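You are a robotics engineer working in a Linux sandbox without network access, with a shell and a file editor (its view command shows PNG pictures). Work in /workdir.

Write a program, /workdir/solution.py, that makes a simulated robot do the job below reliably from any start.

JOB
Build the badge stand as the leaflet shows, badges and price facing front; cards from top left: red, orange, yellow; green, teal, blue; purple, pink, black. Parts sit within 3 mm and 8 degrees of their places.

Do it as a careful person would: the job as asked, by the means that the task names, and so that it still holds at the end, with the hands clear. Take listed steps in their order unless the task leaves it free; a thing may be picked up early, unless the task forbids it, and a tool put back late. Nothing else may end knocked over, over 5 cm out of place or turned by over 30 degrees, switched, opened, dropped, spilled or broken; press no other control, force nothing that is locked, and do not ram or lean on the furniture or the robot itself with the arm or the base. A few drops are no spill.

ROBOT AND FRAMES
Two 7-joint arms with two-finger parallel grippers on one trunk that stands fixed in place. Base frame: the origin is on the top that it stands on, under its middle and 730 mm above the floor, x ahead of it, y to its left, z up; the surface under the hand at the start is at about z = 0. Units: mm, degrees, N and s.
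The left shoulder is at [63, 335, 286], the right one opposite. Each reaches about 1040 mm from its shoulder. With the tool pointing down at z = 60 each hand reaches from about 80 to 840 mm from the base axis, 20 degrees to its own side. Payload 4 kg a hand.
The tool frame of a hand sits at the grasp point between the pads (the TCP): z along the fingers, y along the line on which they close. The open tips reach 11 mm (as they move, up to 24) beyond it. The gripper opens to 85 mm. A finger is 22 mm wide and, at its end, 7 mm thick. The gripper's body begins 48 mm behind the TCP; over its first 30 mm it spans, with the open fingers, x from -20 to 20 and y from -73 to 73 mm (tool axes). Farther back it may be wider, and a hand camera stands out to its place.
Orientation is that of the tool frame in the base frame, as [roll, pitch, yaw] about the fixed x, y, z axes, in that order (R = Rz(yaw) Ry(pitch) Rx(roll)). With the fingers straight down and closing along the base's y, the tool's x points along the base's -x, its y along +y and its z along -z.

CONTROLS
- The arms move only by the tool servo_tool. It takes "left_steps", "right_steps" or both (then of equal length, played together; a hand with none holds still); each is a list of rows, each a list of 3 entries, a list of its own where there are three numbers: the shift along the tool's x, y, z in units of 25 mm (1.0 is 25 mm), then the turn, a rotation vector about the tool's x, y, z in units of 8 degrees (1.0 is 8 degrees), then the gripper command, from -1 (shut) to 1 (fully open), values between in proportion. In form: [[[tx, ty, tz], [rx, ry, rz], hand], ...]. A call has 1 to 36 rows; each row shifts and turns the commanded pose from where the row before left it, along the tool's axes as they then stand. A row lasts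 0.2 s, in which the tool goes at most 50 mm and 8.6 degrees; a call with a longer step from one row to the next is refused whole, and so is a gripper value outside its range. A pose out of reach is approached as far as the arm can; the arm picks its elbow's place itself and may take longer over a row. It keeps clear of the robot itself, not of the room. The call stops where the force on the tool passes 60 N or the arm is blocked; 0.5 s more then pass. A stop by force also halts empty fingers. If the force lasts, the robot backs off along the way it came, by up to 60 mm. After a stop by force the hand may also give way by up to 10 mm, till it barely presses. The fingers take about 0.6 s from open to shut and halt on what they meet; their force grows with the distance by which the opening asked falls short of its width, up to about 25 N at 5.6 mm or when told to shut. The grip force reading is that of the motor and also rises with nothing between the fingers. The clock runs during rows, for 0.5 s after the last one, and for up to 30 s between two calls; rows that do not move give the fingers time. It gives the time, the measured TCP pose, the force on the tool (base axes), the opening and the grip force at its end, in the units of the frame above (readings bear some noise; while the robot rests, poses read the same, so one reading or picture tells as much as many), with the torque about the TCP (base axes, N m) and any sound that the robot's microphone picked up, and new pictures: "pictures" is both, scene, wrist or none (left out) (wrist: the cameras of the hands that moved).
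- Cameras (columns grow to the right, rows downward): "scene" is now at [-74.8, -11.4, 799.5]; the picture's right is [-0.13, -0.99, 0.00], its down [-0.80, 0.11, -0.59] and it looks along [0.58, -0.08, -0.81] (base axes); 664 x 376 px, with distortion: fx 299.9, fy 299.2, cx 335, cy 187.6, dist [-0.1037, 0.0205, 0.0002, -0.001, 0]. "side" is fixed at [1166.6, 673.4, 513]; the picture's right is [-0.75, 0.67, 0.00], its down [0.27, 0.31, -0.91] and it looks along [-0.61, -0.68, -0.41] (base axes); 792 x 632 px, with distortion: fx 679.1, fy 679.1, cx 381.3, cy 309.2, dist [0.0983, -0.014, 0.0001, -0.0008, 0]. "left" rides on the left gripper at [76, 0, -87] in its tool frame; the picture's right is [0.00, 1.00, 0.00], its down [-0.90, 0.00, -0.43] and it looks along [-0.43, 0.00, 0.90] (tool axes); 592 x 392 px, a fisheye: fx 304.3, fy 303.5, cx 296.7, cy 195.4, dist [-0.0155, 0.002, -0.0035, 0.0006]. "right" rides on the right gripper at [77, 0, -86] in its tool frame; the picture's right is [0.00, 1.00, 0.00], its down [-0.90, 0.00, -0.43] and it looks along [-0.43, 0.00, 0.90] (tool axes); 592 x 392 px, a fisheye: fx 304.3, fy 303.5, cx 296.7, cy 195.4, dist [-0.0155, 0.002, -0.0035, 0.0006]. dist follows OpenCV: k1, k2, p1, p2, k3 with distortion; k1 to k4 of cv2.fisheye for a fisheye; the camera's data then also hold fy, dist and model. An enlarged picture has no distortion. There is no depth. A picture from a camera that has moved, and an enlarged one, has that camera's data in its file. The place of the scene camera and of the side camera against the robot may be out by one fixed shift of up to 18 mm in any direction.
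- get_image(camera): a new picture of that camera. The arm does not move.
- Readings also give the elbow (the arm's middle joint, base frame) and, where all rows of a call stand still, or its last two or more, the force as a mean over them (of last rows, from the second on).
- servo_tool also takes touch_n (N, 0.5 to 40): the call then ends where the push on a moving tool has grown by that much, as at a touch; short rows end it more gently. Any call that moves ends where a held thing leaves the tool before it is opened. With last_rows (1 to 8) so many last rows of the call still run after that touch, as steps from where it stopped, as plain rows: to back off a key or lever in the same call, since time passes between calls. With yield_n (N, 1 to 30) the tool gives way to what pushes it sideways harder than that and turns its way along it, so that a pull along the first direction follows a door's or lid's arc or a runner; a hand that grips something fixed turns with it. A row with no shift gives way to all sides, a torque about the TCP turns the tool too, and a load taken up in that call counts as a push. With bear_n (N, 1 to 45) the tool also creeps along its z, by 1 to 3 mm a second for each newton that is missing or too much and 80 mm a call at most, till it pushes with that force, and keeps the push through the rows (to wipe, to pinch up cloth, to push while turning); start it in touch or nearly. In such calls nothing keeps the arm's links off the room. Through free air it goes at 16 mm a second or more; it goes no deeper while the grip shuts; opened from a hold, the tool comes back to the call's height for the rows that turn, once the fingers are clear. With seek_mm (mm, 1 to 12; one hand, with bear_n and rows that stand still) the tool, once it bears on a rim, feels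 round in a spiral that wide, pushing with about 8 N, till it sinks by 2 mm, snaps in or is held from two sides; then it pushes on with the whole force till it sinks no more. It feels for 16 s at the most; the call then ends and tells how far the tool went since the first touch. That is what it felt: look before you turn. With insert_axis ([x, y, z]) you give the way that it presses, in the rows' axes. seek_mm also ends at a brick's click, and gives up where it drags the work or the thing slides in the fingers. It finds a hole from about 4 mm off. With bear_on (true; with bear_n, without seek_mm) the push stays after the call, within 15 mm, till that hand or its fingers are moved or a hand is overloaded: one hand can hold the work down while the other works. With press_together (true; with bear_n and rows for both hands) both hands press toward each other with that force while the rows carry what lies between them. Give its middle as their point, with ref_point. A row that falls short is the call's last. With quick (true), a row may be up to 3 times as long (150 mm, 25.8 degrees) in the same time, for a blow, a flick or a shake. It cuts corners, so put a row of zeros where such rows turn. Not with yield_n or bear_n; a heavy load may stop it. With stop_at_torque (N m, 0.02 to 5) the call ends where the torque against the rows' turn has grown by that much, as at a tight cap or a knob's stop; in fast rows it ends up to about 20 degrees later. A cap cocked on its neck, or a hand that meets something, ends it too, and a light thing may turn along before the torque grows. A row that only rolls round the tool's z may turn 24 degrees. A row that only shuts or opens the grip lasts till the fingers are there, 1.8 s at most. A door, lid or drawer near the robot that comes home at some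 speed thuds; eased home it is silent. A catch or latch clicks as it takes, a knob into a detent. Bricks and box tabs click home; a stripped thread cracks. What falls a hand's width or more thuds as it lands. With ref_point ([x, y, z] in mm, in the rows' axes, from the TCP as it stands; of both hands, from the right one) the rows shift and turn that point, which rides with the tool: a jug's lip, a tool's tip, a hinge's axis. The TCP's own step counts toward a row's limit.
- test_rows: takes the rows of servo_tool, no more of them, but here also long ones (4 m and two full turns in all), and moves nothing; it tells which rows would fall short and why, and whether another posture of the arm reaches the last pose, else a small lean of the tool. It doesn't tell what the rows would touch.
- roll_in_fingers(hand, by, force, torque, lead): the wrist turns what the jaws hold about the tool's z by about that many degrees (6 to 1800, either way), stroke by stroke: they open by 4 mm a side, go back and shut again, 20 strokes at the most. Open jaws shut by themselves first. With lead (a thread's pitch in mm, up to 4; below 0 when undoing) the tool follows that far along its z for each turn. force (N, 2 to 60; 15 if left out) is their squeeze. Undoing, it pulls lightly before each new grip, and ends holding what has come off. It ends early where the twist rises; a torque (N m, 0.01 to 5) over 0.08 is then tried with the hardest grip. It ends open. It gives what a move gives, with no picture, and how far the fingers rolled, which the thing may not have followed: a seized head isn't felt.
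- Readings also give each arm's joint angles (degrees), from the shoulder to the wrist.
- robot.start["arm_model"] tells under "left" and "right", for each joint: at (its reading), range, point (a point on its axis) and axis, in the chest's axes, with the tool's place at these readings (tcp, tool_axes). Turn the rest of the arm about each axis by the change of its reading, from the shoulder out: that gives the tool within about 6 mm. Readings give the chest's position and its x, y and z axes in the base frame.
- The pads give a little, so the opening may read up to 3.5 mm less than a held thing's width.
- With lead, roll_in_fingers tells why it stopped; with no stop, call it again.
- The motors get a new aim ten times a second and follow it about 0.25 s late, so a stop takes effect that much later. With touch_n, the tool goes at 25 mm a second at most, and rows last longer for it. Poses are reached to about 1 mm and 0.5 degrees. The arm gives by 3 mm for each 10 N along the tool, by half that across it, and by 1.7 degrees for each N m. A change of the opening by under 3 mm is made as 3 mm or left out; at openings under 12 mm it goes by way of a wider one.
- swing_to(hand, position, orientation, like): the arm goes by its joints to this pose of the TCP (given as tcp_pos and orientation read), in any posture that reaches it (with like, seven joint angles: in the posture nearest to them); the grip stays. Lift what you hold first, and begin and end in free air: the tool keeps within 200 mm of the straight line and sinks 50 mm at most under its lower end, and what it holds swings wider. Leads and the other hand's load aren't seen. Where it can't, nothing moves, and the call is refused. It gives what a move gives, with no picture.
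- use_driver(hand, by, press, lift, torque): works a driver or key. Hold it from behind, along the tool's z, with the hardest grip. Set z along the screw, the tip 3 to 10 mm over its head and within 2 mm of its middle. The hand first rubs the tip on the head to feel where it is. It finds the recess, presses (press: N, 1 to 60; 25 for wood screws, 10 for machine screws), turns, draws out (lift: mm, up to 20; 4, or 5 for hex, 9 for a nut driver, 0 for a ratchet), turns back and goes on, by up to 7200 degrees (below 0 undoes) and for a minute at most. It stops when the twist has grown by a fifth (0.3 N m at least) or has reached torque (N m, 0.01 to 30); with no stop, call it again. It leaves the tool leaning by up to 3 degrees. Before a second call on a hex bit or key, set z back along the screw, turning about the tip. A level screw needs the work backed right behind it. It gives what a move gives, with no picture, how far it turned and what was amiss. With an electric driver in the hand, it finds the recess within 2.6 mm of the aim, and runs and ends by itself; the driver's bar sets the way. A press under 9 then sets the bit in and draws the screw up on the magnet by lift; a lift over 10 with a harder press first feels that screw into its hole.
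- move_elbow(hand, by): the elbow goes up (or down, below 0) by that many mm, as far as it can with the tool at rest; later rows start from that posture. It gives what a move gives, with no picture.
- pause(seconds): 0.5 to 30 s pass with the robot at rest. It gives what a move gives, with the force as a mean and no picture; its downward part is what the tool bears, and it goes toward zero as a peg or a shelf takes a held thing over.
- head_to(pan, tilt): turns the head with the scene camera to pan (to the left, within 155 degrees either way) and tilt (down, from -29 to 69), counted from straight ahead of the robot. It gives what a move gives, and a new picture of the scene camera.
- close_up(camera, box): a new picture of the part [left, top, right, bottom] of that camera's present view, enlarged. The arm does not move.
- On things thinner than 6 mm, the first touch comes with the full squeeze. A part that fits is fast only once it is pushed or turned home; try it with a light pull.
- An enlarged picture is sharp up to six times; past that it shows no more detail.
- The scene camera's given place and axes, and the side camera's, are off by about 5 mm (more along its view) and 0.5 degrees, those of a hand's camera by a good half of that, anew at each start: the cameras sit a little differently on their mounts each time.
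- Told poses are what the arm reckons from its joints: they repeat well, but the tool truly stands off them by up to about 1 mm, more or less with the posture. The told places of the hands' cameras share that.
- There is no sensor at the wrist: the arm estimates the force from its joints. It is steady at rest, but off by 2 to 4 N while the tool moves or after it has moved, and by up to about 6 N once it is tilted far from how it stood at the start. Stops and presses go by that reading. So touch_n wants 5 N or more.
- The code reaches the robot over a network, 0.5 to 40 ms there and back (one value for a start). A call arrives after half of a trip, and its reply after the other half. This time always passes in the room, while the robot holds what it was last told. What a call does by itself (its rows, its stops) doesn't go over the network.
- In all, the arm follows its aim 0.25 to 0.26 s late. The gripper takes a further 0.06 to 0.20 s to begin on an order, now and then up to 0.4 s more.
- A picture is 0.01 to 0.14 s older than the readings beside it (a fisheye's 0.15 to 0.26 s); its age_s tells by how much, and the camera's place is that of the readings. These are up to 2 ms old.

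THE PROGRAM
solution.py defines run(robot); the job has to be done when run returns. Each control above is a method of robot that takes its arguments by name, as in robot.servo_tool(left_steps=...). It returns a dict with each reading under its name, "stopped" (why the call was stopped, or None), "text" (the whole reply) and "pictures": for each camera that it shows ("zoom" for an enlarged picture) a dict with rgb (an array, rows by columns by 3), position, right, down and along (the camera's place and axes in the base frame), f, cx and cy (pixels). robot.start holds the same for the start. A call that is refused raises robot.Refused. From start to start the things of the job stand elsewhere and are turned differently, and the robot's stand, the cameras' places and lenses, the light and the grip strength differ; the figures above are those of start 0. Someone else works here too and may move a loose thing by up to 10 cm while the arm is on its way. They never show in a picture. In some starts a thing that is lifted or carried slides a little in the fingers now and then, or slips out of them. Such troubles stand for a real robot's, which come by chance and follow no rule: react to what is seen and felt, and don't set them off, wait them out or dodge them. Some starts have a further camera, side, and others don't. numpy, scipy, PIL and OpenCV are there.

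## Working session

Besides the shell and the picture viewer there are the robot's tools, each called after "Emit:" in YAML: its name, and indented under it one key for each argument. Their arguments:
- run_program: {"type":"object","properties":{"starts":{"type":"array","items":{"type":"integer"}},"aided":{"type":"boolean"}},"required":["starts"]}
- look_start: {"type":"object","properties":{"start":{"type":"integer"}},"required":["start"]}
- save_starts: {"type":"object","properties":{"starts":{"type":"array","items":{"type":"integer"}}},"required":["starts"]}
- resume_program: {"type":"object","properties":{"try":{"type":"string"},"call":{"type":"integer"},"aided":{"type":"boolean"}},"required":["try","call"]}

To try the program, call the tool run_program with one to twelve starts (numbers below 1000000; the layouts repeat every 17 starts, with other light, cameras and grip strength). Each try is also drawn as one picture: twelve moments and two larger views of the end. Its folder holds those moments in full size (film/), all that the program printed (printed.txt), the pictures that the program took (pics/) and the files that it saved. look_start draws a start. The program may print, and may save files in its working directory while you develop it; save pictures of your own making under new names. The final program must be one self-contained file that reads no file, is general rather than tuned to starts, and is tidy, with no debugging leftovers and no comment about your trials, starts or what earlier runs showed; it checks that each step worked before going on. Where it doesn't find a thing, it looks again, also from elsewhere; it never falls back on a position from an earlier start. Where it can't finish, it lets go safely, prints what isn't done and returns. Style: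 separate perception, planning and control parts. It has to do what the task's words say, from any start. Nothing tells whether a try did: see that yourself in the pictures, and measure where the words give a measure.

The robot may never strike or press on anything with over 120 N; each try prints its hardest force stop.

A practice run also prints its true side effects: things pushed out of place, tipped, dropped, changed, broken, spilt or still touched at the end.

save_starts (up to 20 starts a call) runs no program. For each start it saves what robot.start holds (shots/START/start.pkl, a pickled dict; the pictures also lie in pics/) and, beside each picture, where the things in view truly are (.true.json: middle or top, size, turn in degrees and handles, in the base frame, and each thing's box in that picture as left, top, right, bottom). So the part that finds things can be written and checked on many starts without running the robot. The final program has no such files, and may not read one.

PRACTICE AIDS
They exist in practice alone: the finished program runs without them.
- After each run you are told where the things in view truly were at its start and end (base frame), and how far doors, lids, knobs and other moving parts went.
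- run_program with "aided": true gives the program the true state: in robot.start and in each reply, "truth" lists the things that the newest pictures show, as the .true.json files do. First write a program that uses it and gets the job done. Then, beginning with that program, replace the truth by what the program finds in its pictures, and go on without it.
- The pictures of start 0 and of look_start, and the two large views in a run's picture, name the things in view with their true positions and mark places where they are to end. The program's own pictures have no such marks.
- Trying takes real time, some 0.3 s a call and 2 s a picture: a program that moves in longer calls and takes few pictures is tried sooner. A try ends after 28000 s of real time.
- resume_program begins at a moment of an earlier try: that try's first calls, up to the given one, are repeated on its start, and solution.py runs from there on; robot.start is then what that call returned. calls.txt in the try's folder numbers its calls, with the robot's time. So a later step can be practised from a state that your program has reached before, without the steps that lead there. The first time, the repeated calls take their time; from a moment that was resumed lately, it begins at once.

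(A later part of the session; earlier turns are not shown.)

```bash
cd /workdir && cat src/c3_find.py src/d_kin.py
```

```text
REGION = ((200, -480), (930, 480))
STANCE_DOUBT = (1.0, 1.0, 1.0, 0.12, 0.12, 0.12)
LOOSE_IN_HOLDER = (2, 2, 0.5, 1.5, 0.3, 2)
LOOSE_ON_TABLE = (3, 2, 4, 1, 1, 1)
SLIGHTLY_OFF = (2.5, 2, 2.5, 3, 1.5, 1.5)
SITTING_HIGH = (0.5, 0.5, 2.2, 0, 1, 0)
BORNE_OUT = 0.5
PLAIN = 0.6
PRINT_CONTRAST = 0.055
CARD_TINTS = {
    "red": (0.81, 0.31, 0.3), "orange": (1.05, 0.63, 0.34), "yellow": (1.08, 0.94, 0.38),
    "green": (0.43, 0.66, 0.44), "teal": (0.3, 0.61, 0.65), "blue": (0.32, 0.45, 0.74),
    "purple": (0.52, 0.39, 0.66), "pink": (1.02, 0.69, 0.82), "black": (0.26, 0.26, 0.27),
}


Trial = collections.namedtuple("Trial", "merit grade shown poses")


def patch(xs, ys, zs):
    return np.array(list(itertools.product(xs, ys, zs)), float)


def in_view(body, points, face, picture, others):
    """Where these points of one of the body's faces lie in the picture, and which of them it shows."""
    points, eye = apply(body.pose, points), picture.pose[:3, 3]
    uv = picture.project(points)
    keep = picture.holds(uv) & (unit(eye - points) @ body.pose[:3, :3] @ face > 0.3)
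    for other in [o for o in others if o is not body] + picture.screens:
        keep &= ~hidden(points, eye, other, 1.5)
    return uv, keep


def colours_at(body, points, face, picture, others):
    uv, keep = in_view(body, points, face, picture, others)
    return picture.sample(uv[keep]) + 3 if keep.any() else np.zeros((0, 3))


def print_on(kind, sheet, side, picture, others):
    """From 1 to -1, how plainly the band of print shows on the front (side -1) or back of a sheet; 0 if out of view."""
    width, front, _ = np.abs(sheet.shape.corners[:8]).max(0)
    xs, zs = np.arange(7 - width, width - 7, 0.7), np.arange(*kind.printed, 0.7)
    uv, keep = in_view(sheet, patch(xs, [side * front], zs), side * Y, picture, others)
    keep = ndimage.binary_erosion(keep.reshape(len(xs), -1), iterations=3, border_value=1)
    if keep.mean() < 0.35:
        return 0.0
    face = np.log(picture.sample(uv) + 20).reshape(*keep.shape, 3)
    detail = np.abs(cv2.GaussianBlur(face, (0, 0), 0.8) - cv2.GaussianBlur(face, (0, 0), 2.4)).max(-1)
    return float(np.tanh(2 * math.log(np.percentile(detail[keep], 92) / PRINT_CONTRAST + 1e-6)))


def has_colour(sheet, colour, pictures, others):
    """Whether the sheet's rim shows that colour, allowing for light and shade."""
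    width, front, top = np.abs(sheet.shape.corners[:8]).max(0)
    seen = np.vstack([colours_at(sheet, patch(np.linspace(5 - width, width - 5, 12), [side * front], (3.5, top - 3.5)),
                                 side * Y, picture, others) for side in (-1, 1) for picture in pictures])
    return not len(seen) or resembles(np.median(seen, 0), colour)


def is_drilled(rail, pictures, others):
    """Whether the rail's top is dark where the dowel holes would be."""
    ratios = []
    for picture, end in itertools.product(pictures, (-1, 1)):
        hole = colours_at(rail, patch(end * POST_HOLE + vec(-2, 2), (-2, 2), [22]), Z, picture, others)
        wood = colours_at(rail, patch(end * vec(97, 101), (-5, 5), [22]), Z, picture, others)
        if len(hole) and len(wood):
            ratios.append(np.median(hole) / np.median(wood))
    return bool(ratios) and np.median(ratios) < 0.68


def find_base(pictures, mounts):
    """Finds the base and, since it lies level on the mat, how the hand cameras sit on their mounts."""
    rest = shift(z=MAT_TOP + BASE_SIZE[2])
    for at in Survey(pictures, *REGION).candidates(BASE.landmarks, rest, range(0, 360, 2), 3):
        base = Part(BASE, at)
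        for mount in mounts:
            mount.pose = np.eye(4)
        free = {base: (5, 5, 0.3, 0.05, 0.05, 1.5), **{mount: (4, 4, 7, 0.4, 0.4, 0.4) for mount in mounts}}
        if Fit(pictures, [base], free, starts=48).support(base) > 0.65:
            return base
    return None


def calibrate(base, pictures, mounts):
    free = {base: (2, 2, 0.2, 0.03, 0.03, 0.5), **{mount: (3, 3, 3, 0.3, 0.3, 0.3) for mount in mounts}}
    free.update({picture.stance: (0.4, 0.4, 0.4, 0.04, 0.04, 0.04) for picture in pictures})
    Fit(pictures, [base], free, starts=6)
    base.anchor = base.pose


def locate(kind, count, pictures, known, rest, yaws, spread, area=lambda survey: True):
    """Up to `count` things of that kind that the pictures bear out, clear of what is known."""
    trials = []
    survey = Survey(pictures, *REGION, known)
    for at in survey.candidates(kind.landmarks, rest, yaws, 2 * count + 8, area(survey)):
        group = [Part(kind, at)]
        group += group[0].holders
        if clearance(group, known) > (2 if kind.holder else -3):
            fit = Fit(pictures, group, dict.fromkeys(group, spread), known, starts=8)
            shown = [fit.shown(body) for body in group]
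            trials.append((np.dot(shown, [fit.support(body) for body in group]) / (sum(shown) + 20), group))
    found, taken = [], []
    for support, group in sorted(trials, key=lambda trial: -trial[0]):
        if support > 0.38 and len(found) < count and clearance(group, taken) > 1:
            found.append(group[0])
            taken += group
    return found


def unjammed(part, at, others):
    """The pose, slid along the part's length or height to where it sinks least into other things."""
    slides = [at @ shift(*by * axis) for by in sorted(range(-15, 16, 3), key=abs) for axis in (X, Z)]
    return max(slides, key=lambda T: clearance([part.moved(T)], others, -1.5))


def try_pose(pictures, part, carriers, guess, spread, scene, starts):
    """Fits the part from one guess: its merit, how plainly all is there, and the poses of the part and its carriers."""
    stances = {picture.stance: picture.stance.pose for picture in pictures}
    trials = [part.moved(guess), *(carrier.moved(carrier.anchor) for carrier in carriers)]
    free = dict(zip(trials, [spread, *(carrier.kind.play for carrier in carriers)]))
    others = scene.bodies(part, *carriers)
    fit = Fit(pictures, trials, {**free, **dict.fromkeys(stances, STANCE_DOUBT)}, others, starts)
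    grade = min([fit.grade(trials[0]), *(fit.support(trial) + 0.25 for trial in trials[1:])])
    merit = sum(map(fit.merit, trials))
    if part.kind.printed and not carriers:
        merit -= 8 * sum(side * print_on(part.kind, trials[0], side, picture, others)
                         for side in (-1, 1) for picture in pictures)
    for stance, given in stances.items():
        stance.pose = given
    return Trial(merit, grade, fit.shown(trials[0]), [trial.pose for trial in trials])


def weakness(trial):
    """Ranks fits at different places; many edges that only half agree do not make a strong one."""
    return 0.15 * trial.shown - trial.merit


def plausible(pictures, part, guesses, scene):
    """The fits from these guesses that the pictures bear out and that are clear of other things, best first."""
    trials, others = [], scene.bodies(part)
    for guess in guesses:
        trial = try_pose(pictures, part, (), guess, SLIGHTLY_OFF, scene, 12)
        there = part.moved(trial.poses[0])
        if trial.grade > BORNE_OUT and trial.shown > 25 and clearance([there], scene.bodies(part, *part.holders)) > -12 \
                and (part.colour is None or has_colour(there, part.colour, pictures, others)):
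            trials.append(trial)
    return sorted(trials, key=weakness)


def measure(pictures, part, carriers, guesses, scene):
    """Measures the part against what carries it; tells whether the pictures show it.

    Each guess is a pose and how unsure it is; the first stands unless another is plainly better.
    """
    best = None
    for tried, (guess, spread) in enumerate(guesses):
        if tried == 3 and best.grade > 0.7 and best is first:
            break
        trial = try_pose(pictures, part, carriers, guess, spread, scene, 32)
        if best is None:
            best = first = trial
        elif trial.merit > max(best.merit, first.merit + 3 + 0.025 * trial.shown):
            best = trial
    for body, at in zip([part, *carriers], best.poses if best.grade > BORNE_OUT else []):
        body.pose = at
    return best.grade > BORNE_OUT


class Scene:
    """The base, the parts and whatever else stands on the table."""

    def __init__(self, base, pictures):
        self.base = base
        self.parts = []
        self.mistaken = []
        self.missing = set()
        self.mat = Survey(pictures, *REGION, [base]).mat(base)
        self.ground = [self.mat, Body("table", block((-200, -1000, -40), (1200, 1000, 0)), np.eye(4))]
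        self.fixtures = locate(LEAFLET, 1, pictures, [base], shift(z=3) @ turn(X, -29), range(56, 126, 2),
                               (5, 3, 2, 2, 0.2, 1), lambda survey: ~self.mat.covers(survey.grid))

    def bodies(self, *without):
        holders = [holder for part in self.parts for holder in part.holders]
        return [body for body in (self.base, *self.parts, *holders, *self.fixtures)
                if body not in without and body not in self.missing]

    def landing(self, points, part):
        """For each point, the spot just over whatever else lies below it."""
        bounds = [body.bounds() for body in self.bodies(part) + self.ground]
        return np.array([vec(x, y, 12 + max([0, *(high[2] for low, high in bounds
                                                  if low[0] < x < high[0] and low[1] < y < high[1] and low[2] < z)]))
                         for x, y, z in points])

    def of(self, *kinds):
        return [part for part in self.parts if part.kind in kinds]

    def lacking(self, *kinds):
        return sum(KIT[kind] for kind in kinds or KIT) - len(self.of(*kinds or KIT))

    def search(self, pictures):
        """Adds the parts that are still lacking, as far as the pictures show them."""
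        for kinds, step, span in (((HEADER,), 1.5, 180), ((RAIL, DRILLED), 1.5, 180), ((CHEEK,), 3, 360),
                                  ((POST,), 360, 360), ((CARD,), 6, 180), ((SLATE,), 6, 180)):
            kind, count = kinds[0], self.lacking(*kinds)
            if count <= 0:
                continue
            known = self.bodies() + [part for part in self.mistaken if part.kind is kind]
            for part in locate(kind, count, pictures, known, shift(z=MAT_TOP), np.arange(0, span, step),
                               LOOSE_IN_HOLDER if kind.holder else LOOSE_ON_TABLE,
                               lambda survey: kind.holder is None or self.mat.covers(survey.grid)):
                if kind is RAIL and is_drilled(part, pictures, self.bodies()):
                    part = Part(DRILLED, part.pose)
                if self.lacking(part.kind) > 0:
                    self.parts.append(part)

    def suspects(self, part, pictures, usual, centre):
        """Poses, likeliest first, where the pictures may show a mislaid part: its usual ones, or any near the centre."""
        usual = usual + [T @ cock for T in usual[-2:] for cock in part.kind.cocks[::3]]
        trials = plausible(pictures, part, usual, self)
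        yield from (trial.poses[0] for trial in trials[:1] if trial.grade > 0.7)
        known, low, high = self.bodies(part), centre * (1, 1, 0) - (210, 210, 20), centre * (1, 1, 0) + (210, 210, 190)
        anyhow = list(itertools.islice(EdgeCloud(pictures, low, high, known, part.colour).candidates(part.shape), 80))
        anyhow = distinct([*(unjammed(part, T, known) for T in anyhow[:3]), *anyhow], part.shape)
        supports = self.bodies(part, *self.fixtures) + self.ground
        guesses = [T for T in anyhow if abs(clearance([part.moved(T)], supports)) < 7][:13]
        survey = Survey(pictures, low[:2], high[:2], self.bodies(part, self.base))
        for ground in (self.mat, self.base):
            rest = shift(z=ground.bounds()[1][2] + part.shape.corners[:, 1].max()) @ turn(X, -90)
            guesses += survey.candidates(part.shape.probes(-1000 * Y), rest, np.arange(0, 180, 2), 3, ground.covers(survey.grid))
        sides = part.kind.flips[:2 if part.kind.printed else 1]
        trials += plausible(pictures, part, [T @ side for T in guesses for side in sides], self)
        yield from (trial.poses[0] for trial in sorted(trials, key=weakness))

    def confirm(self, part, pictures):
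        """Finds exactly how a part lies, and which way up; tells whether the close-ups show it plainly."""
        guesses = [part.pose @ flip for flip in part.kind.flips]
        guesses += [levelled(part.pose) @ cock for cock in part.kind.cocks if tilt_of(part.pose) < 15]
        trials = [trial for trial in plausible(pictures, part, guesses, self)[:1] if trial.grade > PLAIN]
        for trial in trials:
            part.pose = trial.poses[0]
            if isinstance(part.shape, Rod):
                ends = sorted(apply(part.pose, [0 * Z, POST_LENGTH * Z]), key=lambda end: end[2])
                part.pose = spanning(*ends) @ turn(Y, 90) @ shift(*-part.kind.middle)
        return bool(trials)

    def inspect(self, sheet, picture):
        """Takes a close look at a card or the slate: whether it is one, which way its print faces, and its tint."""
        group, others = [sheet, *sheet.holders], self.bodies(sheet)
        if apply(inv(sheet.pose), picture.pose[:3, 3])[1] > 0:
            for body in group:
                body.pose = body.pose @ turn(Z, 180)
        fit = Fit([picture], group, dict.fromkeys(group, LOOSE_IN_HOLDER), others)
        if fit.shown(sheet) > 25 and fit.support(sheet) < 0.35:
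            self.parts.remove(sheet)
            self.mistaken.append(sheet)
            return
        width, front, top = np.abs(sheet.shape.corners[:8]).max(0)
        rim = colours_at(sheet, patch(np.linspace(6 - width, width - 6, 12), [-front], top - vec(2.5, 3.5, 4.5)),
                         -Y, picture, others)
        face = colours_at(sheet, patch(np.linspace(6 - width, width - 6, 45), [-front], top - np.arange(7, 22)),
                          -Y, picture, others)
        if len(rim) >= 30 and len(face) >= 550 and print_on(sheet.kind, sheet, -1, picture, others) > 0.3:
            sheet.colour = np.median(rim, 0)
            lighter = (face / sheet.colour).max(1)
            sheet.tint = sheet.colour / np.median(face[lighter >= np.percentile(lighter, 88)], 0)
            sheet.pose = levelled(sheet.pose) @ turn(X, sheet.kind.slump)

    def name_cards(self):
        """Gives each card the colour name that suits its tint, using each name once."""
        cards = self.of(CARD)
        seen, known = np.log([card.tint + 0.1 for card in cards]), np.log(np.array([*CARD_TINTS.values()]) + 0.1)
        seen += known.mean(0) - seen.mean(0)
        for card, name in zip(*linear_sum_assignment(((seen[:, None] - known) ** 2).sum(-1))):
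            cards[card].name = f"{[*CARD_TINTS][name]} card"


# ============================================================================
# Planning: postures, paths, grips and viewpoints.
# ============================================================================

LIFT = 22.0
STAND_OFF = 90.0
OPEN_AIR = 310.0
HIGH_HOVER = 12.0
LOW_HOVER = 4.0
FIRM_DOUBT = (0.8, 0.4, 0.8, 0.3, 0.6, 0.3)
HOLD_DOUBT = (2.0, 0.5, 2.0, 0.4, 2.0, 0.4)
STANDING_DOUBT = (1.5, 1.5, 0.8, 1.5, 0.1, 1.0)
LYING_DOUBT = (2.0, 2.0, 0.8, 0.3, 0.3, 0.6)
SLID_DOUBT = (3.0, 0.6, 3.0, 0.5, 5.0, 0.5)
JAW_ROOM = (7.5, 5.5, 4.0)
SEATED_MM = 2.5
SEATED_DEGREES = 6.0
# Furniture may stand on either side of the table, so the hands go out there only well above its top.
SURROUNDINGS = [Body("furniture", block((-200, side * 450, -730), (1200, side * 1200, 170)), np.eye(4))
                for side in (-1, 1)]


class Kinematics:
    """One arm's reach, and its joint angles when the elbow stands over the line from shoulder to wrist."""

    def __init__(self, start, hand):
        model = start["arm_model"][hand]
        chest = pose(np.array(start["chest axes"], float).T, start["chest position"])
        points = apply(chest, [*model["point"], model["tcp"]])
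        self.shoulder, elbow, wrist, tip = points[1::2]
        self.upper = np.linalg.norm(elbow - self.shoulder)
        self.span = self.upper + np.linalg.norm(wrist - elbow)
        self.wrist_back = np.linalg.norm(tip - wrist)
        self.spin_sign = np.sign(np.dot(model["axis"][6], tip - wrist))
        self.signs = vec(np.sign(model["axis"][0][2]), 1, 1, 1, self.spin_sign, 1, self.spin_sign)

    def wrist(self, T):
        return T[:3, 3] - self.wrist_back * T[:3, 2]

    def slack(self, T):
        """How much farther the arm could stretch."""
        return self.span - np.linalg.norm(self.wrist(T) - self.shoulder)

    def elbow(self, T):
        line = self.wrist(T) - self.shoulder
        length = min(np.linalg.norm(line), self.span)
        along = (length ** 2 + self.upper ** 2 - (self.span - self.upper) ** 2) / (2 * length)
        up = unit(np.cross(np.cross(line, Z), line))
        return self.shoulder + along * unit(line) + math.sqrt(max(self.upper ** 2 - along ** 2, 0)) * up

    def eased(self, T, slack=15.0):
        """T, with the wrist swung about the fingers toward the shoulder as far as it takes to reach it."""
        for _ in range(45):
            if self.slack(T) >= slack:
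                break
            T = pose(turn(np.cross(-T[:3, 2], self.shoulder - T[:3, 3]), 1)[:3, :3] @ T[:3, :3], T[:3, 3])
        return T

    def posture(self, T):
        wrist, elbow = self.wrist(T), self.elbow(T)
        bearing = math.degrees(math.atan2(wrist[1] - self.shoulder[1], wrist[0] - self.shoulder[0]))
        links = apply(turn(Z, -bearing), [elbow - self.shoulder, wrist - elbow])
        upper, fore = np.degrees(np.arctan2(links[:, 0], links[:, 2]))
        R = turn(Y, -fore) @ turn(Z, -bearing) @ T
        hand = np.degrees(np.arctan2([R[1, 2], math.hypot(*R[:2, 2]), -R[2, 1]], [R[0, 2], R[2, 2], R[2, 0]]))
        return self.signs * vec(bearing, upper, 0, (fore - upper) % 360, *hand)

    def ease(self, T):
        """A measure, in degrees, of how far the joints are from their ends, a straight wrist and an upright arm."""
        _, lift, _, bend, roll, flex, spin = self.posture(T)
        return min(2 * min(lift, flex - 14, 117 - flex), 145 - bend, 135 - abs(roll), (175 - abs(spin)) / 2)

    def reaches(self, T, slack=8.0, ease=17.0):
        """Whether T can be held with room to spare."""
        return self.slack(T) >= slack and self.ease(T) >= ease and \
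            clearance([Body("hand", hand_shape(85), T)], SURROUNDINGS, 2) >= 2

    def line(self, A, B):
        """The way from A to B as a function of 0 to 1, turning the wrist the way its joint allows."""
        spin = self.spin_sign * (self.posture(B)[6] - self.posture(A)[6]) if gap(A, B)[1] > 30 else 0.0
        step = untwist(inv(A) @ B @ turn(Z, -spin))
        whirl = np.linalg.norm(step[3:] + spin * Z) + 0.2 * min(np.linalg.norm(step[3:]), abs(spin))
        return (lambda s: A @ twist(step * s) @ turn(Z, spin * s)), np.linalg.norm(step[:3]), whirl

    def rows(self, start, waypoints, pace):
        """Poses one row apart through the waypoints, starting and ending each stretch gently."""
        poses = []
        for A, B in zip([start] + waypoints, waypoints):
            way, length, whirl = self.line(A, B)
            effort = max(length / pace, whirl / 7.5)
            speeds = np.ones(max(1, math.ceil(effort)))
            if length > 30 and pace > 20 or whirl > 12:
                speeds = np.concatenate([[0.4], np.ones(max(1, math.ceil(effort - 0.7))), [0.3]])
            poses += [way(s) for s in np.cumsum(speeds) / speeds.sum()]
        return poses


def look_pose(target, distance, heading, dip, above=8.0):
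    """The tool pose whose camera sees the target from that far, `dip` below level and `above` its middle."""
    T = tool_down(heading, 90 - dip - 25.5 + above)
    sight = apply(turn(Z, heading) @ turn(Y, dip), X)
    return shift(*(np.asarray(target, float) - distance * sight - T[:3, :3] @ CAMERA_MOUNT[:3, 3])) @ T
```

```bash
cd /workdir && sed -n 1,330p src/e_plan.py
```

```text
class Seat:
    """A place in the stand: the kind of part it takes, the seats that carry it, and the part once it is in."""

    def __init__(self, name, kind, bearers=(), mouth=None):
        self.name, self.kind, self.bearers, self.mouth = name, kind, bearers, mouth
        self.part = None
        self.tries = 0

    def carriers(self):
        return [seat.part for seat in self.bearers]

    def suits(self, part):
        return part.kind is self.kind and (part.kind is not CARD or part.name == self.name)

    def goal(self, above=None):
        """The part's pose when it is home, or when its foot is that far above the mouth."""
        mouth = self.mouth(*(part.pose for part in self.carriers()))
        return mouth @ shift(z=-self.kind.depth if above is None else above)

    def rest(self):
        return self.goal() @ turn(X, self.kind.slump)

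    def entering(self, above, end):
        """The part's pose on its way in: that end of its foot leads, drawn in a little, until it is below the mouth."""
        sign = np.sign(self.kind.heel) * (1 if end > 1 else -1)
        corner = self.kind.foot[int(sign > 0)]
        inward, tip = np.interp(above, (-3.5, -1.5), (0, 1.5)), np.interp(above, (-8, -5), (0, self.kind.heel))
        return self.goal(above) @ shift(*corner - sign * inward * X) @ turn(Y, sign * tip) @ shift(*-corner)

    def height(self, part):
        """How far the lower end of the part's foot is above the mouth."""
        return apply(inv(self.goal(0)) @ part.pose, self.kind.foot)[:, 2].min()

    def miss(self, at, above=None):
        """How far the worse end of the foot of a part at that pose is from its goal, along each axis."""
        return np.abs(apply(inv(self.goal(above)) @ at, self.kind.foot) - self.kind.foot).max(0)

    def take(self, part):
        """Counts the part as built in if it sits here within the tolerance, and tells whether it does."""
        for at in (part.pose @ turn(Z, angle) for angle in self.kind.turns):
            if np.linalg.norm(self.miss(at)) < SEATED_MM and tilt_of(inv(self.rest()) @ at) < SEATED_DEGREES:
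                self.part, part.pose, part.anchor = part, at, at
                return True
        return False

    def scopes(self, part):
        """For each carrier, points round the bits of it and of the part that are to meet."""
        mouth, scopes = self.goal(0), []
        for carrier in self.carriers() or [part]:
            middle, reach = 0 * X, np.abs(self.kind.shape.corners).max(0) + 32
            if len(self.bearers) > 1:
                middle, reach = apply(inv(mouth), carrier.middle) * X, vec(45, 45, 60)
            points = apply(inv(mouth), np.vstack([part.corners(), carrier.corners()]))
            scopes.append(apply(mouth, np.clip(points, middle - reach, middle + reach)))
        return scopes


class Home(Seat):
    """The place that a part came from: its holder, or where it lay."""

    def __init__(self, part):
        super().__init__(part.name, part.kind, mouth=lambda at=part.pose: levelled(at) @ shift(z=part.kind.depth))
        self.owner = part
        for holder in part.holders:
            holder.anchor = holder.pose

    def carriers(self):
        return self.owner.holders

    def suits(self, part):
        return part is self.owner


def leaflet_steps(base):
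    """The leaflet's steps, each a list of seats.  Facing the stand's front, left to right is along the base's y."""

    def fixed(T):
        return lambda carrier: carrier @ T

    def bridging(point):
        return lambda left, right: spanning(apply(left, point), apply(right, point))

    ground = Seat("base", BASE)
    ground.part = base
    sides = (("left", -1), ("right", 1))
    cheeks = [Seat(f"{name} cheek", CHEEK, [ground], fixed(shift(CHEEK_SLOT[0], s * CHEEK_SLOT[1])))
              for name, s in sides]
    rails = [Seat(f"{name} rail", kind, cheeks, bridging(vec(x, 0, top)))
             for name, kind, (x, top) in zip(("low", "middle", "top"), (RAIL, RAIL, DRILLED), CHEEK_STEPS)]
    lean = turn(X, CARD_LEAN)
    cards = [[Seat(f"{colour} card", CARD, [rail], fixed(shift((i - 1) * CARD_PITCH, 0, RAIL_SIZE[2]) @ lean))
              for i, colour in enumerate(row)] for row, rail in zip(CARD_ROWS, rails[::-1])]
    posts = [Seat(f"{name} dowel", POST, rails[-1:], fixed(shift(s * POST_HOLE, 0, RAIL_SIZE[2]))) for name, s in sides]
    header = Seat("header", HEADER, posts, bridging(vec(0, 0, POST_LENGTH)))
    slate = Seat("price slate", SLATE, [ground], fixed(shift(SLATE_SLOT) @ turn(Z, 90)))
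    return [cheeks, rails[:2], rails[2:], *cards, posts, [header], [slate]]


class Grip:
    """A way for one arm to hold a part: the tool's pose in the part's frame, and the jaws' width."""

    def __init__(self, arm, part, tool, width, cost):
        self.arm, self.part, self.tool, self.width, self.cost = arm, part, tool, width, cost
        self.opening = width + 2 * JAW_ROOM[0]
        self.spin = 0

    @property
    def delicate(self):
        """Whether it takes a card by its edges, which must be held but not squeezed."""
        return self.part.kind is CARD and self.width > 50

    def at(self, part_pose):
        return part_pose @ self.tool

    def turned(self, degrees):
        """The same grip on a part that looks alike when turned by that much."""
        grip = copy.copy(self)
        grip.tool = turn(Z, degrees) @ self.tool
        return grip

    def straddles(self):
        """Whether nothing but the pads' faces meets the part."""
        hand = Body("hand", hand_shape(math.ceil(self.width + 1)), self.tool)
        return separation(hand, self.part.moved(np.eye(4))) > 0.2

    def untried(self, T):
        """Whether the fingers would lie otherwise than in any try that failed."""
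        return all(np.linalg.norm((T - other)[:3, 2:] * (60, 1)) > 8 for other in self.part.foiled)

    def fit_opening(self, poses, obstacles, margin):
        """Narrows the opening until the hand keeps the margin at these poses; tells whether it does."""
        if all(self.arm.kin.reaches(T, 5 * margin, 5 * margin) and self.untried(T) for T in poses):
            for opening in (self.width + 2 * room for room in JAW_ROOM):
                if opening <= self.opening and all(clearance(self.arm.bodies(T, opening), obstacles) >= margin
                                                   for T in poses):
                    self.opening = opening
                    return True
        return False


def backed(T, by):
    """The tool pose drawn back as nearly upward as the open pads can slide."""
    return shift(*by * unit(Z - T[2, 1] * T[:3, 1])) @ T


def plumb(T):
    """The tool pose, swung about the grasp point until it points straight down."""
    return pose(turn(np.cross(T[:3, 2], -Z), 180 - tilt_of(T))[:3, :3] @ T[:3, :3], T[:3, 3])


def squared(hold, planned):
    """The part's pose in the hand once the pads have centred it and turned it flat against them."""
    step = untwist(hold @ inv(planned))
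    return twist(step * vec(1, 0, 1, 0, 1, 0)) @ planned


def doubt_at(frame, spread):
    """Spreads along and about the axes of a frame that is given in a part's, as a covariance in the part's axes."""
    R, lever = frame[:3, :3], np.cross(np.eye(3), frame[:3, 3])
    carry = np.block([[R, np.radians(lever @ R)], [np.zeros((3, 3)), R]])
    return carry @ np.diag(np.square(spread)) @ carry.T


def doubt_in_hand(hold, spread):
    return doubt_at(inv(hold) @ shift(z=12), spread)


def held_poses(arm):
    """Where the load may be, each with how unsure that is: as it was gripped, slid down, or swung about the pads."""
    slides = [shift(z=-by) @ arm.pose for by in (4, 10)]
    swings = [arm.pose @ shift(z=12) @ turn(Y, angle) @ shift(z=-12) for angle in (-6, 6)]
    return [*((arm.pose @ arm.grasp, doubt_in_hand(arm.grasp, doubt)) for doubt in (FIRM_DOUBT, HOLD_DOUBT)),
            *((tool @ arm.grasp, doubt_in_hand(arm.grasp, SLID_DOUBT)) for tool in slides + swings)]


def rosette(radius):
    """Offsets that pass through the middle in every direction while they sink a little."""
    steps = np.arange(1, 37)
    out = radius * np.sin(steps * math.pi / 3)
    way = np.radians(90 + 10 * steps)
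    return zip(out * np.cos(way), out * np.sin(way), np.maximum(0.5 - 0.5 * steps, -1.5 - steps / 36))


def seating_grips(arms, part, seat):
    """Grips that leave the foot free, best first: upright, central, by the nearer arm, its camera on the outside."""
    grips, usual, goal = [], part.kind.pinches[0], seat.goal()
    for arm, pinch, flip, lean in itertools.product(arms, part.kind.pinches, (0, 180), range(-50, 51, 5)):
        x, low, axis, width = pinch
        tool, tip = tool_down(flip + (90 if axis is X else 0), lean), fingertip(width)
        pad = tool[:3, 2] * (tip - 8)
        tool = shift(x - pad[0], -pad[1], low - tip * tool[2, 2] + PAD_HALF * abs(tool[2, 0])) @ tool
        cost = abs(lean) / 8 + abs(x - usual[0]) / 25 + abs(low - usual[1]) / 3
        cost -= arm.sign * ((part.pose + goal)[1, 3] / 150 + 0.2 * (goal @ tool)[1, 0])
        grips.append(Grip(arm, part, tool, width, cost))
    return sorted(grips, key=lambda grip: grip.cost)


def handiest(grip, at):
    """The turns that leave the part alike, first those with the camera on the far side and the most reach left."""
    poses = {angle: grip.turned(angle).at(at) for angle in grip.part.kind.turns}
    return sorted(poses, key=lambda angle: -poses[angle][0, 0] - grip.arm.kin.slack(poses[angle]) / 100)


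def for_seat(grip, seat, obstacles, margin):
    """The grip, turned so that the hand can set the part into the seat, or None."""
    for angle in handiest(grip, seat.goal()):
        turned = grip.turned(angle)
        poses = [turned.at(seat.goal(above)) for above in (None, HIGH_HOVER)]
        if turned.fit_opening(poses, obstacles, margin) and turned.straddles():
            return turned
    return None


def choose_grip(arms, part, seat, scene):
    """The cheapest grip on the part that works both where it is and at the seat, or None."""
    options = [grip for grip in seating_grips(arms, part, seat) if grip.at(part.gripped)[2, 2] < -0.5]
    obstacles = scene.bodies(part) + (scene.ground if tilt_of(part.gripped) > 3 else [])
    for margin, option in itertools.product((3.5, 1.2), options):
        grip = for_seat(option, seat, obstacles, margin)
        for spin in handiest(grip, part.gripped) if grip else ():
            T = grip.turned(spin).at(part.gripped)
            if grip.fit_opening([T, backed(T, LIFT)], obstacles, margin):
                grip.spin, grip.cost = spin, grip.cost - margin
                return grip
    return None


def choose_part(arms, parts, seat, twin, scene):
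    """The grip on whichever part suits the seat, bearing in mind that the other must suit its twin."""
    plans = []
    for part in parts:
        grip = choose_grip(arms, part, seat, scene)
        if grip:
            rest = [choose_grip(arms, other, twin, scene) for other in parts if twin and other is not part]
            plans.append((grip.cost + sum(later.cost if later else 20 for later in rest), grip))
    return min(plans, key=lambda plan: plan[0])[1] if plans else None


def clasping_grips(arms, part, scene):
    """Grips, best first, that lift the part however it lies, reaching as far round it as the ground allows."""
    options = []
    obstacles = scene.bodies(part) + [ground for ground in scene.ground if separation(part, ground) > -5]
    for (rank, (middle, axis, width)), way in itertools.product(enumerate(part.kind.clasps), (1, -1)):
        for angle in np.arange(0, 360, 7.5):
            along = apply(turn(axis, angle), X if axis is Z else Z)
            frame = pose(np.array([np.cross(way * axis, along), way * axis, along]).T, middle)
            T = part.pose @ frame
            for arm in [arm for arm in arms if T[2, 2] < -0.55 and arm.kin.reaches(T @ shift(z=-15), 0, 0)]:
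                cost = 3 * rank / len(part.kind.clasps) + (180 - tilt_of(T) - min(arm.kin.ease(T), 30)) / 15
                cost -= arm.sign * T[1, 3] / 300
                options.append((cost + angle % 15 / 5, arm, frame, width))
    for cost, arm, frame, width in sorted(options, key=lambda option: option[0]):
        for depth in (12, 8, 5.5, 4, 3, 2, 1):
            grip = Grip(arm, part, frame @ shift(z=depth - fingertip(width)), width, cost)
            T = grip.at(part.pose)
            if grip.straddles() and clearance(arm.bodies(T, width), obstacles) > -0.7 and \
                    grip.fit_opening([T, backed(T, LIFT)], obstacles, 1.2):
                yield grip
                break


def way_out(grip, obstacles):
    """Shifts that lift the gripped part into the open, straight up or else aslant at first; None if it is shut in."""

    @functools.lru_cache(maxsize=None)
    def space(*by):
        at = shift(*by) @ grip.part.gripped
        movers = [*grip.arm.bodies(grip.at(at), grip.width), grip.part.moved(at)]
        return min(clearance(movers, obstacles, 12), grip.arm.kin.slack(grip.at(at)))

    ways, column = [], np.outer((0, 15, 35, 65, 110), Z)
    for aside, heading, rise in itertools.product((0, 15, 30, 55, 85), range(0, 360, 45), (LIFT, 6)):
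        step = apply(turn(Z, heading), vec(aside, 0, rise))
        spare = [space(*s * step) - min(space(0, 0, 0), 0) + 0.5 for s in (0.2, 0.45, 0.7)]
        ways.append((min(*spare, *(space(*step + up) - 2 for up in column)), step))
        if ways[-1][0] > 0:
            break
    least, step = max(ways, key=lambda way: way[0])
    top = next((up for i, up in enumerate(column) if min(space(*step + by) for by in column[i:]) > 8), column[-1])
    return [step, step + top][:1 + top.any()] if least > -3 else None


def openings(part, scene):
    """Shifts, best first, that take a part to a more open place on the mat, past as little as can be."""
    obstacles, options = scene.bodies(part), []
    for length, heading in itertools.product((40, 75, 120), range(0, 360, 15)):
        step = apply(turn(Z, heading), length * X)
        if scene.mat.covers(part.middle + step, 25):
            way = [part.moved(shift(*s * step) @ part.pose) for s in np.arange(1, 0, -8 / length)]
            headroom = sum(clearance([part.moved(raised(way[0].pose, up))], obstacles, 45) for up in (0, 25, 60))
            options.append((length / 8 - headroom - 5 * clearance(way, obstacles, 0), step))
    return [step for _, step in sorted(options, key=lambda option: option[0])]


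def slides_along(arm, poses, obstacles):
    """Whether the shut hand can take all these poses without touching anything."""
    return all(arm.kin.reaches(T, 4, 6) and clearance(arm.bodies(T, 0), obstacles, 2) >= 2 for T in poses)


def pushes(arms, part, step, obstacles):
    """Ways, best first, for the shut fingers to stand behind a part that is to make that step: arm and tool pose."""
    options, finger, way = [], Body("hand", hand_shape(0), None), unit(step)
    level, leans = part.bounds()[0][2] + 3, (0, 10, -10, 25, -25, 35, -35)
    for heading, lean, side in itertools.product(range(0, 360, 90), leans, leans):
        attitude = tool_down(heading + math.degrees(math.atan2(way[1], way[0])), lean) @ turn(X, side)
        T = shift(*part.middle - 160 * way) @ attitude @ shift(z=-fingertip(0))
        T = raised(T, level - finger.moved(T).bounds()[0][2])
        for _ in range(6):
            T = shift(*way * (separation(finger.moved(T), part) - 3)) @ T
        options += [(math.hypot(lean, side) / 10 - arm.sign * T[1, 3] / 300, arm, T)
                    for arm in arms if arm.kin.reaches(T, 6, 10)]
    for _, arm, T in sorted(options, key=lambda option: option[0]):
        if slides_along(arm, [T @ shift(z=-by) for by in (0, 12, 30, 60, STAND_OFF)], [*obstacles, part]):
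            yield arm, T


def shoves(arms, part, scene):
    """Ways, best first, to push a part into the open: the arm, where it sets its shut fingers down, and its step."""
    obstacles = scene.bodies(part)
    for step in openings(part, scene)[:40]:
        for arm, T in pushes(arms, part, step, obstacles):
            way = [shift(*s * step) @ T for s in np.linspace(0, 1, 9)]
            if slides_along(arm, way + [way[-1] @ shift(z=-by) for by in (30, 60, STAND_OFF)], obstacles):
                yield arm, T, step
                break


def standing_off(grip, at, other):
    """The tool pose, drawn straight back from the grip, where the hand is in open air beside the other arm."""
    for by in range(0, 200, 10):
```

```bash
cd /workdir && sed -n 331,560p src/e_plan.py; cat src/f_control.py
```

```text
        T = grip.at(at) @ shift(z=-by)
        if clearance(grip.arm.bodies(T, grip.opening), [grip.part.moved(at), *other], 60) > 48:
            break
    return T


def meetings(giver, taker, obstacles):
    """Poses for a part at which both grips on it can be had, each hand coming from its own side.

    The best are low over open ground, where a fall would do no harm.
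    """
    a, b = giver.tool[:3, 2], taker.tool[:3, 2]
    down, across = unit(a + b), unit(b - a) * giver.arm.sign
    centred = pose(np.array([np.cross(down, across), across, -down])) @ shift(*(giver.tool + taker.tool)[:3, 3] / -2)
    options, shaft = [], Body("shaft", block((-20, -20, 0), (20, 20, 300)), None)
    for x, y, z in itertools.product((440, 520, 600), (0, 90, -90, 210, -210), (160, 230, 300, 370)):
        here, below = [], max(0, clearance([shaft.moved(shift(x, y))], obstacles, 60)) / 4 - z / 40
        for yaw, pitch, roll in itertools.product((0, 30, -30), (0, 20, -20), (0, 15, -15)):
            at = upright(x, y, z, yaw) @ turn(Y, pitch) @ turn(X, roll) @ centred
            poses = [(grip.arm.kin, grip.at(at) @ shift(z=-by)) for grip in (giver, taker) for by in (0, 100)]
            if all(kin.slack(T) > 25 for kin, T in poses) and (ease := min(kin.ease(T) for kin, T in poses)) > 12:
                here.append((min(30, ease) + below - (abs(yaw) + abs(roll)) / 15, at))
        options += sorted(here, key=lambda option: -option[0])[:3]
    for _, at in sorted(options, key=lambda option: -option[0]):
        arms = [grip.arm.bodies(grip.at(at), grip.opening) for grip in (giver, taker)]
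        if clearance([*arms[0], *arms[1], giver.part.moved(at)], obstacles) > 35 and \
                min(clearance(arms[0][1:], arms[1]), clearance(arms[0], arms[1][1:])) > 30:
            yield at


def can_meet(giver, taker):
    """Whether the two hands can come at the part together, and draw back from it, without touching."""
    if not -0.75 < giver.tool[:3, 2] @ taker.tool[:3, 2] < 0.65:
        return False
    return all(separation(*(Body("hand", hand_shape(round(grip.opening)), grip.tool @ shift(z=-by))
                            for grip, by in zip((giver, taker), backs))) > 5
               for backs in ((0, 0), (0, 20), (20, 0), (0, 45), (45, 0)))


def hand_overs(giver, other, seat, scene):
    """Ways to pass a held part on, best first: the other arm's grip for the seat, and the part's pose meanwhile."""
    obstacles = scene.bodies(giver.part)
    for option in seating_grips([other], giver.part, seat):
        if any(can_meet(giver, option.turned(angle)) for angle in seat.kind.turns):
            grip = for_seat(option, seat, obstacles, 2.5)
            for spin in seat.kind.turns if grip else ():
                if can_meet(giver, grip.turned(spin)):
                    for at in itertools.islice(meetings(giver, grip.turned(spin), obstacles), 2):
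                        grip.spin = spin
                        yield grip, at


def showings(giver, other, scene):
    """Ways to hold a sheet up so that the other arm's camera faces its front: both arms' tool poses."""
    for dip, heading in itertools.product((115, 130), range(0, 360, 45)):
        tool = shift(*giver.part.kind.middle) @ turn(X, 90) @ look_pose(0 * X, 230, heading, dip)
        viewer = Grip(other, giver.part, tool, 70, 0)
        if giver.tool[1, 2] < 0.5 and can_meet(giver, viewer):
            for at in itertools.islice(meetings(giver, viewer, scene.bodies(giver.part)), 1):
                yield giver.at(at), viewer.at(at)


def lifting_grips(arms, part, scene):
    """The best grips that take the part as it lies and can bring it out."""
    grips = itertools.islice(clasping_grips(arms, part, scene), 25)
    return (grip for grip in grips if way_out(grip, scene.bodies(part)))


def choose_rescue(arms, parts, seat, scene):
    """A grip that lifts one of the parts, if possible such that the other arm can take it over for the seat."""
    grips = [grip for part in parts for grip in lifting_grips(arms, part, scene)]
    passable = (grip for grip in grips if next(hand_overs(grip, arms[grip.arm is arms[0]], seat, scene), None))
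    return next(itertools.chain(passable, grips), None)


def room(arm, T, obstacles, other):
    """How far the arm and its load stay from the things, and less by a margin from the other arm."""
    movers = arm.laden(T)
    return min(clearance(movers, obstacles + SURROUNDINGS), clearance(movers, other, 60) - 20)


def route(arm, start, goal, obstacles, other):
    """Waypoints that take the arm to the goal clear of everything, or None.

    It rises, crosses as low as it can and comes down; an empty hand in open air may go straight or slant.
    """
    kin, ends = arm.kin, (start, goal)
    tight = min(6, *(kin.ease(T) - 3 for T in ends))
    free = [room(arm, T, obstacles, other) for T in ends]
    open_air = [arm.load is None and space > 24 for space in free]

    def clear(A, B, margin):
        way, length, whirl = kin.line(A, B)
        stops = (way(s) for s in np.linspace(0, 1, 2 + int(length / 20 + whirl / 6)))
        return all(kin.slack(T) > 2 and kin.ease(T) > tight and room(arm, T, obstacles, other) >= margin for T in stops)

    @functools.lru_cache(maxsize=None)
    def exits(end, height):
        T, margin = ends[end], min(8.0, free[end] / 2, free[end] - 1.5)
        slants = (0 * X, arm.sign * Y, -X, X)[:4 if open_air[end] else 1]
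        for attitude, slant in itertools.product((T, plumb(T))[:1 + int(tilt_of(T) < 165)], slants):
            top = shift(*0.7 * slant * (height - T[2, 3])) @ at_height(attitude, height)
            top = kin.eased(top, min(15, kin.slack(T)))
            if clear(T, top, 20 if slant.any() else margin):
                return [T, top][not open_air[end]:]
        return [T][not open_air[end]:]

    for margin, height in itertools.product((16, 7), np.arange(max(T[2, 3] for T in ends), 420, 20)):
        for over in itertools.product(exits(0, height), exits(1, height)) if free[1] > -1.5 else ():
            if clear(*over, margin + 6 * any(open_air)):
                return [T for T, before in zip([*over, goal], [start, *over]) if max(gap(before, T)) > 0.5]
    return None


def passage(arm, other, goal, obstacles):
    """Moves, as (arm, waypoints), that bring the arm to the goal; either arm may have to stand aside first."""
    for legs in ([(arm, goal)],
                 [(other, parked(other)), (arm, goal)],
                 [(other, parked(other)), (arm, parked(arm)), (arm, goal)],
                 [(arm, parked(arm)), (other, parked(other)), (arm, goal)]):
        at, moves = {arm: arm.aim, other: other.aim}, []
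        if other.load is not None:
            legs = [leg for leg in legs if leg[0] is arm]
        for mover, to in legs:
            still = other if mover is arm else arm
            path = route(mover, at[mover], to, obstacles, still.laden(at[still]))
            if path is None:
                break
            moves.append((mover, path))
            at[mover] = to
        else:
            return moves
    return None


def resting_places(arm, attitude, scene):
    """Tool poses, roomiest first, that hold the load just above a free patch of the mat or the base."""
    obstacles, places = scene.bodies(arm.load), []
    for x, y, angle, ground in itertools.product(range(400, 781, 30), range(-390, 391, 30), (0, 90, -90),
                                                 (scene.mat, scene.base)):
        T = upright(x, y, 0, angle) @ pose(attitude[:3, :3])
        T = raised(T, ground.bounds()[1][2] + 12 - arm.load.moved(T @ arm.hold).bounds()[0][2])
        if ground.covers(arm.load.moved(T @ arm.hold).corners()).all() and arm.kin.slack(T) > 30:
            others = [body for body in obstacles if body is not ground]
            places.append((clearance(arm.laden(T), others, 60) - gap(T, arm.aim)[0] / 30, T))
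    return [T for _, T in sorted(places, key=lambda place: -place[0])[:20] if arm.kin.reaches(T)]


def parked(arm):
    return shift(480, arm.sign * 400, 330) @ tool_down(-arm.sign * 90)


def viewpoints(arm, target, obstacles, other, headings, dips, distances):
    """Poses from which the arm can look at the target, well clear of everything, with the way up open."""
    for heading, dip, distance, above in itertools.product(headings, dips, distances, (8, -12)):
        T = look_pose(target, distance, heading, dip, above)
        if arm.kin.slack(T) > 12 and T[2, 2] < -0.6 and T[2, 3] > 70 and arm.kin.reaches(T):
            column = [body for z in np.arange(T[2, 3], max(T[2, 3] + 1, 300), 70) for body in arm.bodies(at_height(T, z), 85)]
            if clearance(column[:2], obstacles) > 25 and clearance(column, other, 60) > 45:
                yield T


class Lookouts:
    """The places from which one arm can watch the other hold a part at a given pose, and what each would tell.

    They keep clear of the worker there and at the poses that it will be `passing`.
    """

    def __init__(self, observer, grip, at, carriers, passing, obstacles):
        worker, T, bodies = grip.arm, grip.at(at), [grip.part.moved(at), *carriers]
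        at_work = worker.bodies(T, grip.width)
        busy = [body for tool in (T, *passing) for body in worker.bodies(tool, 40)]
        self.observer, self.spent = observer, []
        self.places = list(viewpoints(observer, at[:3, 3], [*obstacles, bodies[0]], busy,
                                      -observer.sign * np.arange(30, 211, 20), (24, 36, 50, 65), (240, 320, 400, 500)))
        stay = observer.bodies(observer.aim, 85)
        if clearance(stay, [*obstacles, bodies[0]]) > 25 and clearance(stay, busy, 60) > 45:
            self.places.append(observer.aim)
        feet = apply(at, grip.part.kind.foot)
        self.gains = [forecast(observer.view(place, at_work + observer.bodies(place, 85)), bodies, obstacles,
                               STANCE_DOUBT, feet) for place in self.places]
        prior = block_diag(doubt_in_hand(inv(grip.tool), HOLD_DOUBT), *(np.diag(c.kind.play ** 2) for c in carriers))
        self.known = np.linalg.inv(prior) + forecast(worker.view(T, at_work), bodies, obstacles, STANCE_DOUBT, feet)
        self.levers = [self.lever(bodies, foot) for foot in feet]

    @staticmethod
    def lever(bodies, point):
        """How the bodies' motions move a point of the first against the nearest of the others, chiefly sideways."""
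        nearest = sorted(bodies[1:], key=lambda body: np.linalg.norm(body.pose[:3, 3] - point))[:1]
        columns = []
        for body in bodies:
            R, sign = body.pose[:3, :3], (body is bodies[0]) - (body in nearest)
            columns += [sign * R, sign * np.radians(np.cross(R.T, point - body.pose[:3, 3])).T]
        return np.diag([1, 1, 0.5]) @ np.hstack(columns)

    def best(self, used=()):
        """The places that add most to those used; one that has been tried in vain counts for less."""
        known, options = self.known, []
        for other in used if self.places else ():
            known = known + self.gains[np.argmin([sum(gap(place, other)) for place in self.places])]
        for place, gain in zip(self.places, self.gains):
            if all(gap(place, other)[0] > 70 for other in used):
                cover = np.linalg.inv(known + gain)
                doubt = math.sqrt(max(np.trace(lever @ cover @ lever.T) for lever in self.levers))
                stale = sum(gap(place, other)[0] < 70 for other in self.spent)
                options.append((doubt * (1 + 0.25 * stale - 0.1 * (max(gap(place, self.observer.aim)) < 3)), place))
        return [place for _, place in sorted(options, key=lambda option: option[0])[:6]]


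def ring_of_views(arms, points, obstacles, count, sought):
    """Poses, for each arm, that between them see the points well, and from sides as different as can be."""
    target = points.mean(0)
    options = [(arm, T) for arm in arms
               for T in viewpoints(arm, target, obstacles, [], range(0, 360, 30), (45, 62, 80), (260, 330, 430))]
    eyes = np.array([apply(T, CAMERA_MOUNT[:3, 3]) - target for _, T in options]).reshape(-1, 3)
    screens = [body for body in obstacles if body is not sought]
    covered = [np.any([hidden(points, target + eye, body, 0) for body in screens], 0).mean() for eye in eyes]
    novelty, chosen = np.full(len(options), 0.8), []
    for _ in range(min(count, len(options))):
        chosen.append(np.argmax(novelty - np.linalg.norm(eyes, axis=1) / 900 + unit(eyes)[:, 2] / 4 - 0.6 * vec(*covered)))
        novelty = np.minimum(novelty, np.linalg.norm(unit(eyes) - unit(eyes[chosen[-1]]), axis=1))
        novelty[chosen] = -9
    return {arm: sorted((options[i][1] for i in chosen if options[i][0] is arm),
                        key=lambda T: arm.kin.posture(T)[6]) for arm in arms}


# ============================================================================
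# Control: one arm's motion, grip and camera.
# ============================================================================


class Trouble(Exception):
    """A step did not work."""


class Mislaid(Trouble):
    """A part is not where it was taken to be."""

    def __init__(self, part, why):
        super().__init__(f"the {part.name} {why}")
        self.part = part


class Dropped(Mislaid):
    """A part has slipped out of the fingers."""


class Buried(Mislaid):
    """A part lies in the stand where the hands or the cameras do not get at it."""


class Arm:
    """Drives one arm and remembers what it was last told and what it holds."""

    def __init__(self, robot, side, readings):
        self.robot, self.side, self.readings = robot, side, readings
        self.kin = Kinematics(robot.start, side)
        self.mount = Body("mount", None, np.eye(4))
        self.lens = Picture(robot.start["pictures"][side], self.mount)
        self.sign = 1 if side == "left" else -1
        self.aim = self.pose
        self.opening = 85.0
        self.load = None
        self.hold = self.grasp = None
        self.held_width = 0.0

    def read(self, name):
        return self.readings[f"{self.side}_{name}"]

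    @property
    def pose(self):
        return pose(Rotation.from_euler("xyz", self.read("orientation"), degrees=True).as_matrix(), self.read("tcp_pos"))

    @property
    def width(self):
        return min(max(self.read("gripper_width"), 0.0), 85.0)

    def bodies(self, T=None, opening=None):
        """The hand and forearm as they stand, or as they would stand at T."""
        elbow = vec(*self.read("elbow")) if T is None else self.kin.elbow(T)
        T = self.pose if T is None else T
        hand = Body("hand", hand_shape(round(self.width if opening is None else opening)), T)
        return [hand, link_body(self.kin.wrist(T), elbow, 50)]

    def laden(self, T):
        """The hand, the forearm and the load, as they would stand at T."""
        if self.load is None:
            return self.bodies(T, max(self.width, self.opening))
        return self.bodies(T) + [self.load.moved(T @ self.hold)]

    def call(self, action, way=(), **arguments):
        reply = action(**arguments)
        self.readings.update(reply)
        if reply["stopped"] or "out of reach" in reply["text"]:
            self.aim = self.pose
        self.check_load("left the tool" in (reply["stopped"] or ""), way)
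        return reply["stopped"] or ("out of reach" if "out of reach" in reply["text"] else None)

    def check_load(self, gone=False, way=()):
        """Keeps the load's pose up to date.  If it has slipped out, it did so a little way back."""
        if self.load is not None:
            self.load.pose = self.pose @ self.hold
            if gone or self.width < self.held_width / 2:
                part, self.load, self.aim = self.load, None, self.pose
                if way:
                    part.pose = way[max(0, np.argmin([sum(gap(T, self.aim)) for T in way]) - 2)] @ self.hold
                raise Dropped(part, "slipped out of the fingers")

    def follow(self, poses, rest=0, **options):
        """Goes through the poses, one a row, then rests; returns why it stopped early, if it did."""
        grip = float(np.clip(self.opening / 42.5 - 1, -1, 1))
        poses = list(poses) + [poses[-1] if len(poses) else self.aim] * rest
        for first in range(0, len(poses), 36):
            batch = [self.aim] + poses[first:first + 36]
            steps = [untwist(inv(a) @ b) for a, b in zip(batch, batch[1:])]
            rows = [[(step[:3] / 25).tolist(), (step[3:] / 8).tolist(), grip] for step in steps]
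            stopped = self.call(self.robot.servo_tool, batch, **{f"{self.side}_steps": rows}, pictures="none", **options)
            distance, angle = gap(batch[-1], self.pose)
            if stopped or distance > 25 or angle > 10:
                self.aim = self.pose
                return stopped or "fell short"
            self.aim = batch[-1]
        return None

    def move(self, waypoints, rest=2, pace=45.0, **options):
        """Runs smoothly through the waypoints."""
        stopped = self.follow(self.kin.rows(self.aim, waypoints, pace), rest, **options)
        if not stopped and rest >= 2:
            self.aim = blend(self.aim, self.pose, 0.4)
        return stopped

    def journey(self, waypoints, rest):
        """A long move; it starts with the elbow up, since the arm lets it wander."""
        if abs(self.read("joint angles")[2]) > 35:
            self.call(self.robot.move_elbow, hand=self.side, by=300)
        return self.move(waypoints, rest)

    def creep(self, T):
        """Goes to a pose close by; the arm ignores the smallest steps, so it comes in from above."""
        return self.move([raised(T, 3), T], 3, pace=4, touch_n=9)

    def swing(self, T):
        """Rises into the open air and goes to T by the joints, into the elbow-up posture."""
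        self.move([self.kin.eased(at_height(self.aim, max(self.aim[2, 3], OPEN_AIR + 30)))], 0)
        angles = Rotation.from_matrix(T[:3, :3]).as_euler("xyz", degrees=True)
        if self.pose[2, 3] > OPEN_AIR:
            with contextlib.suppress(self.robot.Refused):
                self.call(self.robot.swing_to, hand=self.side, position=T[:3, 3].tolist(),
                          orientation=angles.tolist(), like=self.kin.posture(T).tolist())
        self.aim = self.pose

    def grip(self, opening):
        self.opening = opening
        self.follow([], rest=3)

    def clasp(self, width, delicate):
        """Closes on something of that width, and tells whether it is between the fingers."""
        if not delicate:
            self.grip(0)
            return max(width - 3.5, 0.6) < self.width < width + 2
        for short in (1.2, 1.7, 2.2):
            self.grip(width - short)
            if self.read("finger_force") > 1.4:
                return self.width < width + 2.5
            self.grip(width + 5)
        return False

    def take(self, part, hold):
        """`grasp` is how the part was gripped, `hold` how it was last seen to lie in the hand."""
        self.load, self.hold, self.grasp, self.held_width = part, hold, hold, self.width
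        self.check_load()

    def correct(self, hold):
        """Takes in a measured hold; one that is far from the grasp shows that the part has slid."""
        distance, angle = gap(hold @ shift(*self.load.kind.middle), self.grasp @ shift(*self.load.kind.middle))
        self.hold, self.grasp = hold, hold if distance > 3 or angle > 2 else self.grasp

    def view(self, T, screens=()):
        """What the camera would cover with the tool at T."""
        view = copy.copy(self.lens)
        view.stance, view.screens = Body("stance", None, T @ CAMERA_MOUNT), list(screens)
        return view

    def box_around(self, points, margin=8.0):
        """The part of the camera's picture that holds the points."""
        view = self.view(self.pose)
        uv = view.project(points)
        low, high = uv.min(0) - margin, uv.max(0) + margin
        low, high = np.clip(low, 0, view.size - 41), np.clip(high, 40, view.size - 1)
        return [*low.tolist(), *np.maximum(high, low + 40).tolist()]

    def picture(self, screens, points=None):
        """A wide picture, or a close-up of the points."""
        if points is None:
            data = self.robot.get_image(camera=self.side)["pictures"][self.side]
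        else:
            data = self.robot.close_up(camera=self.side, box=self.box_around(points))["pictures"]["zoom"]
        return Picture(data, self.mount, screens)
```

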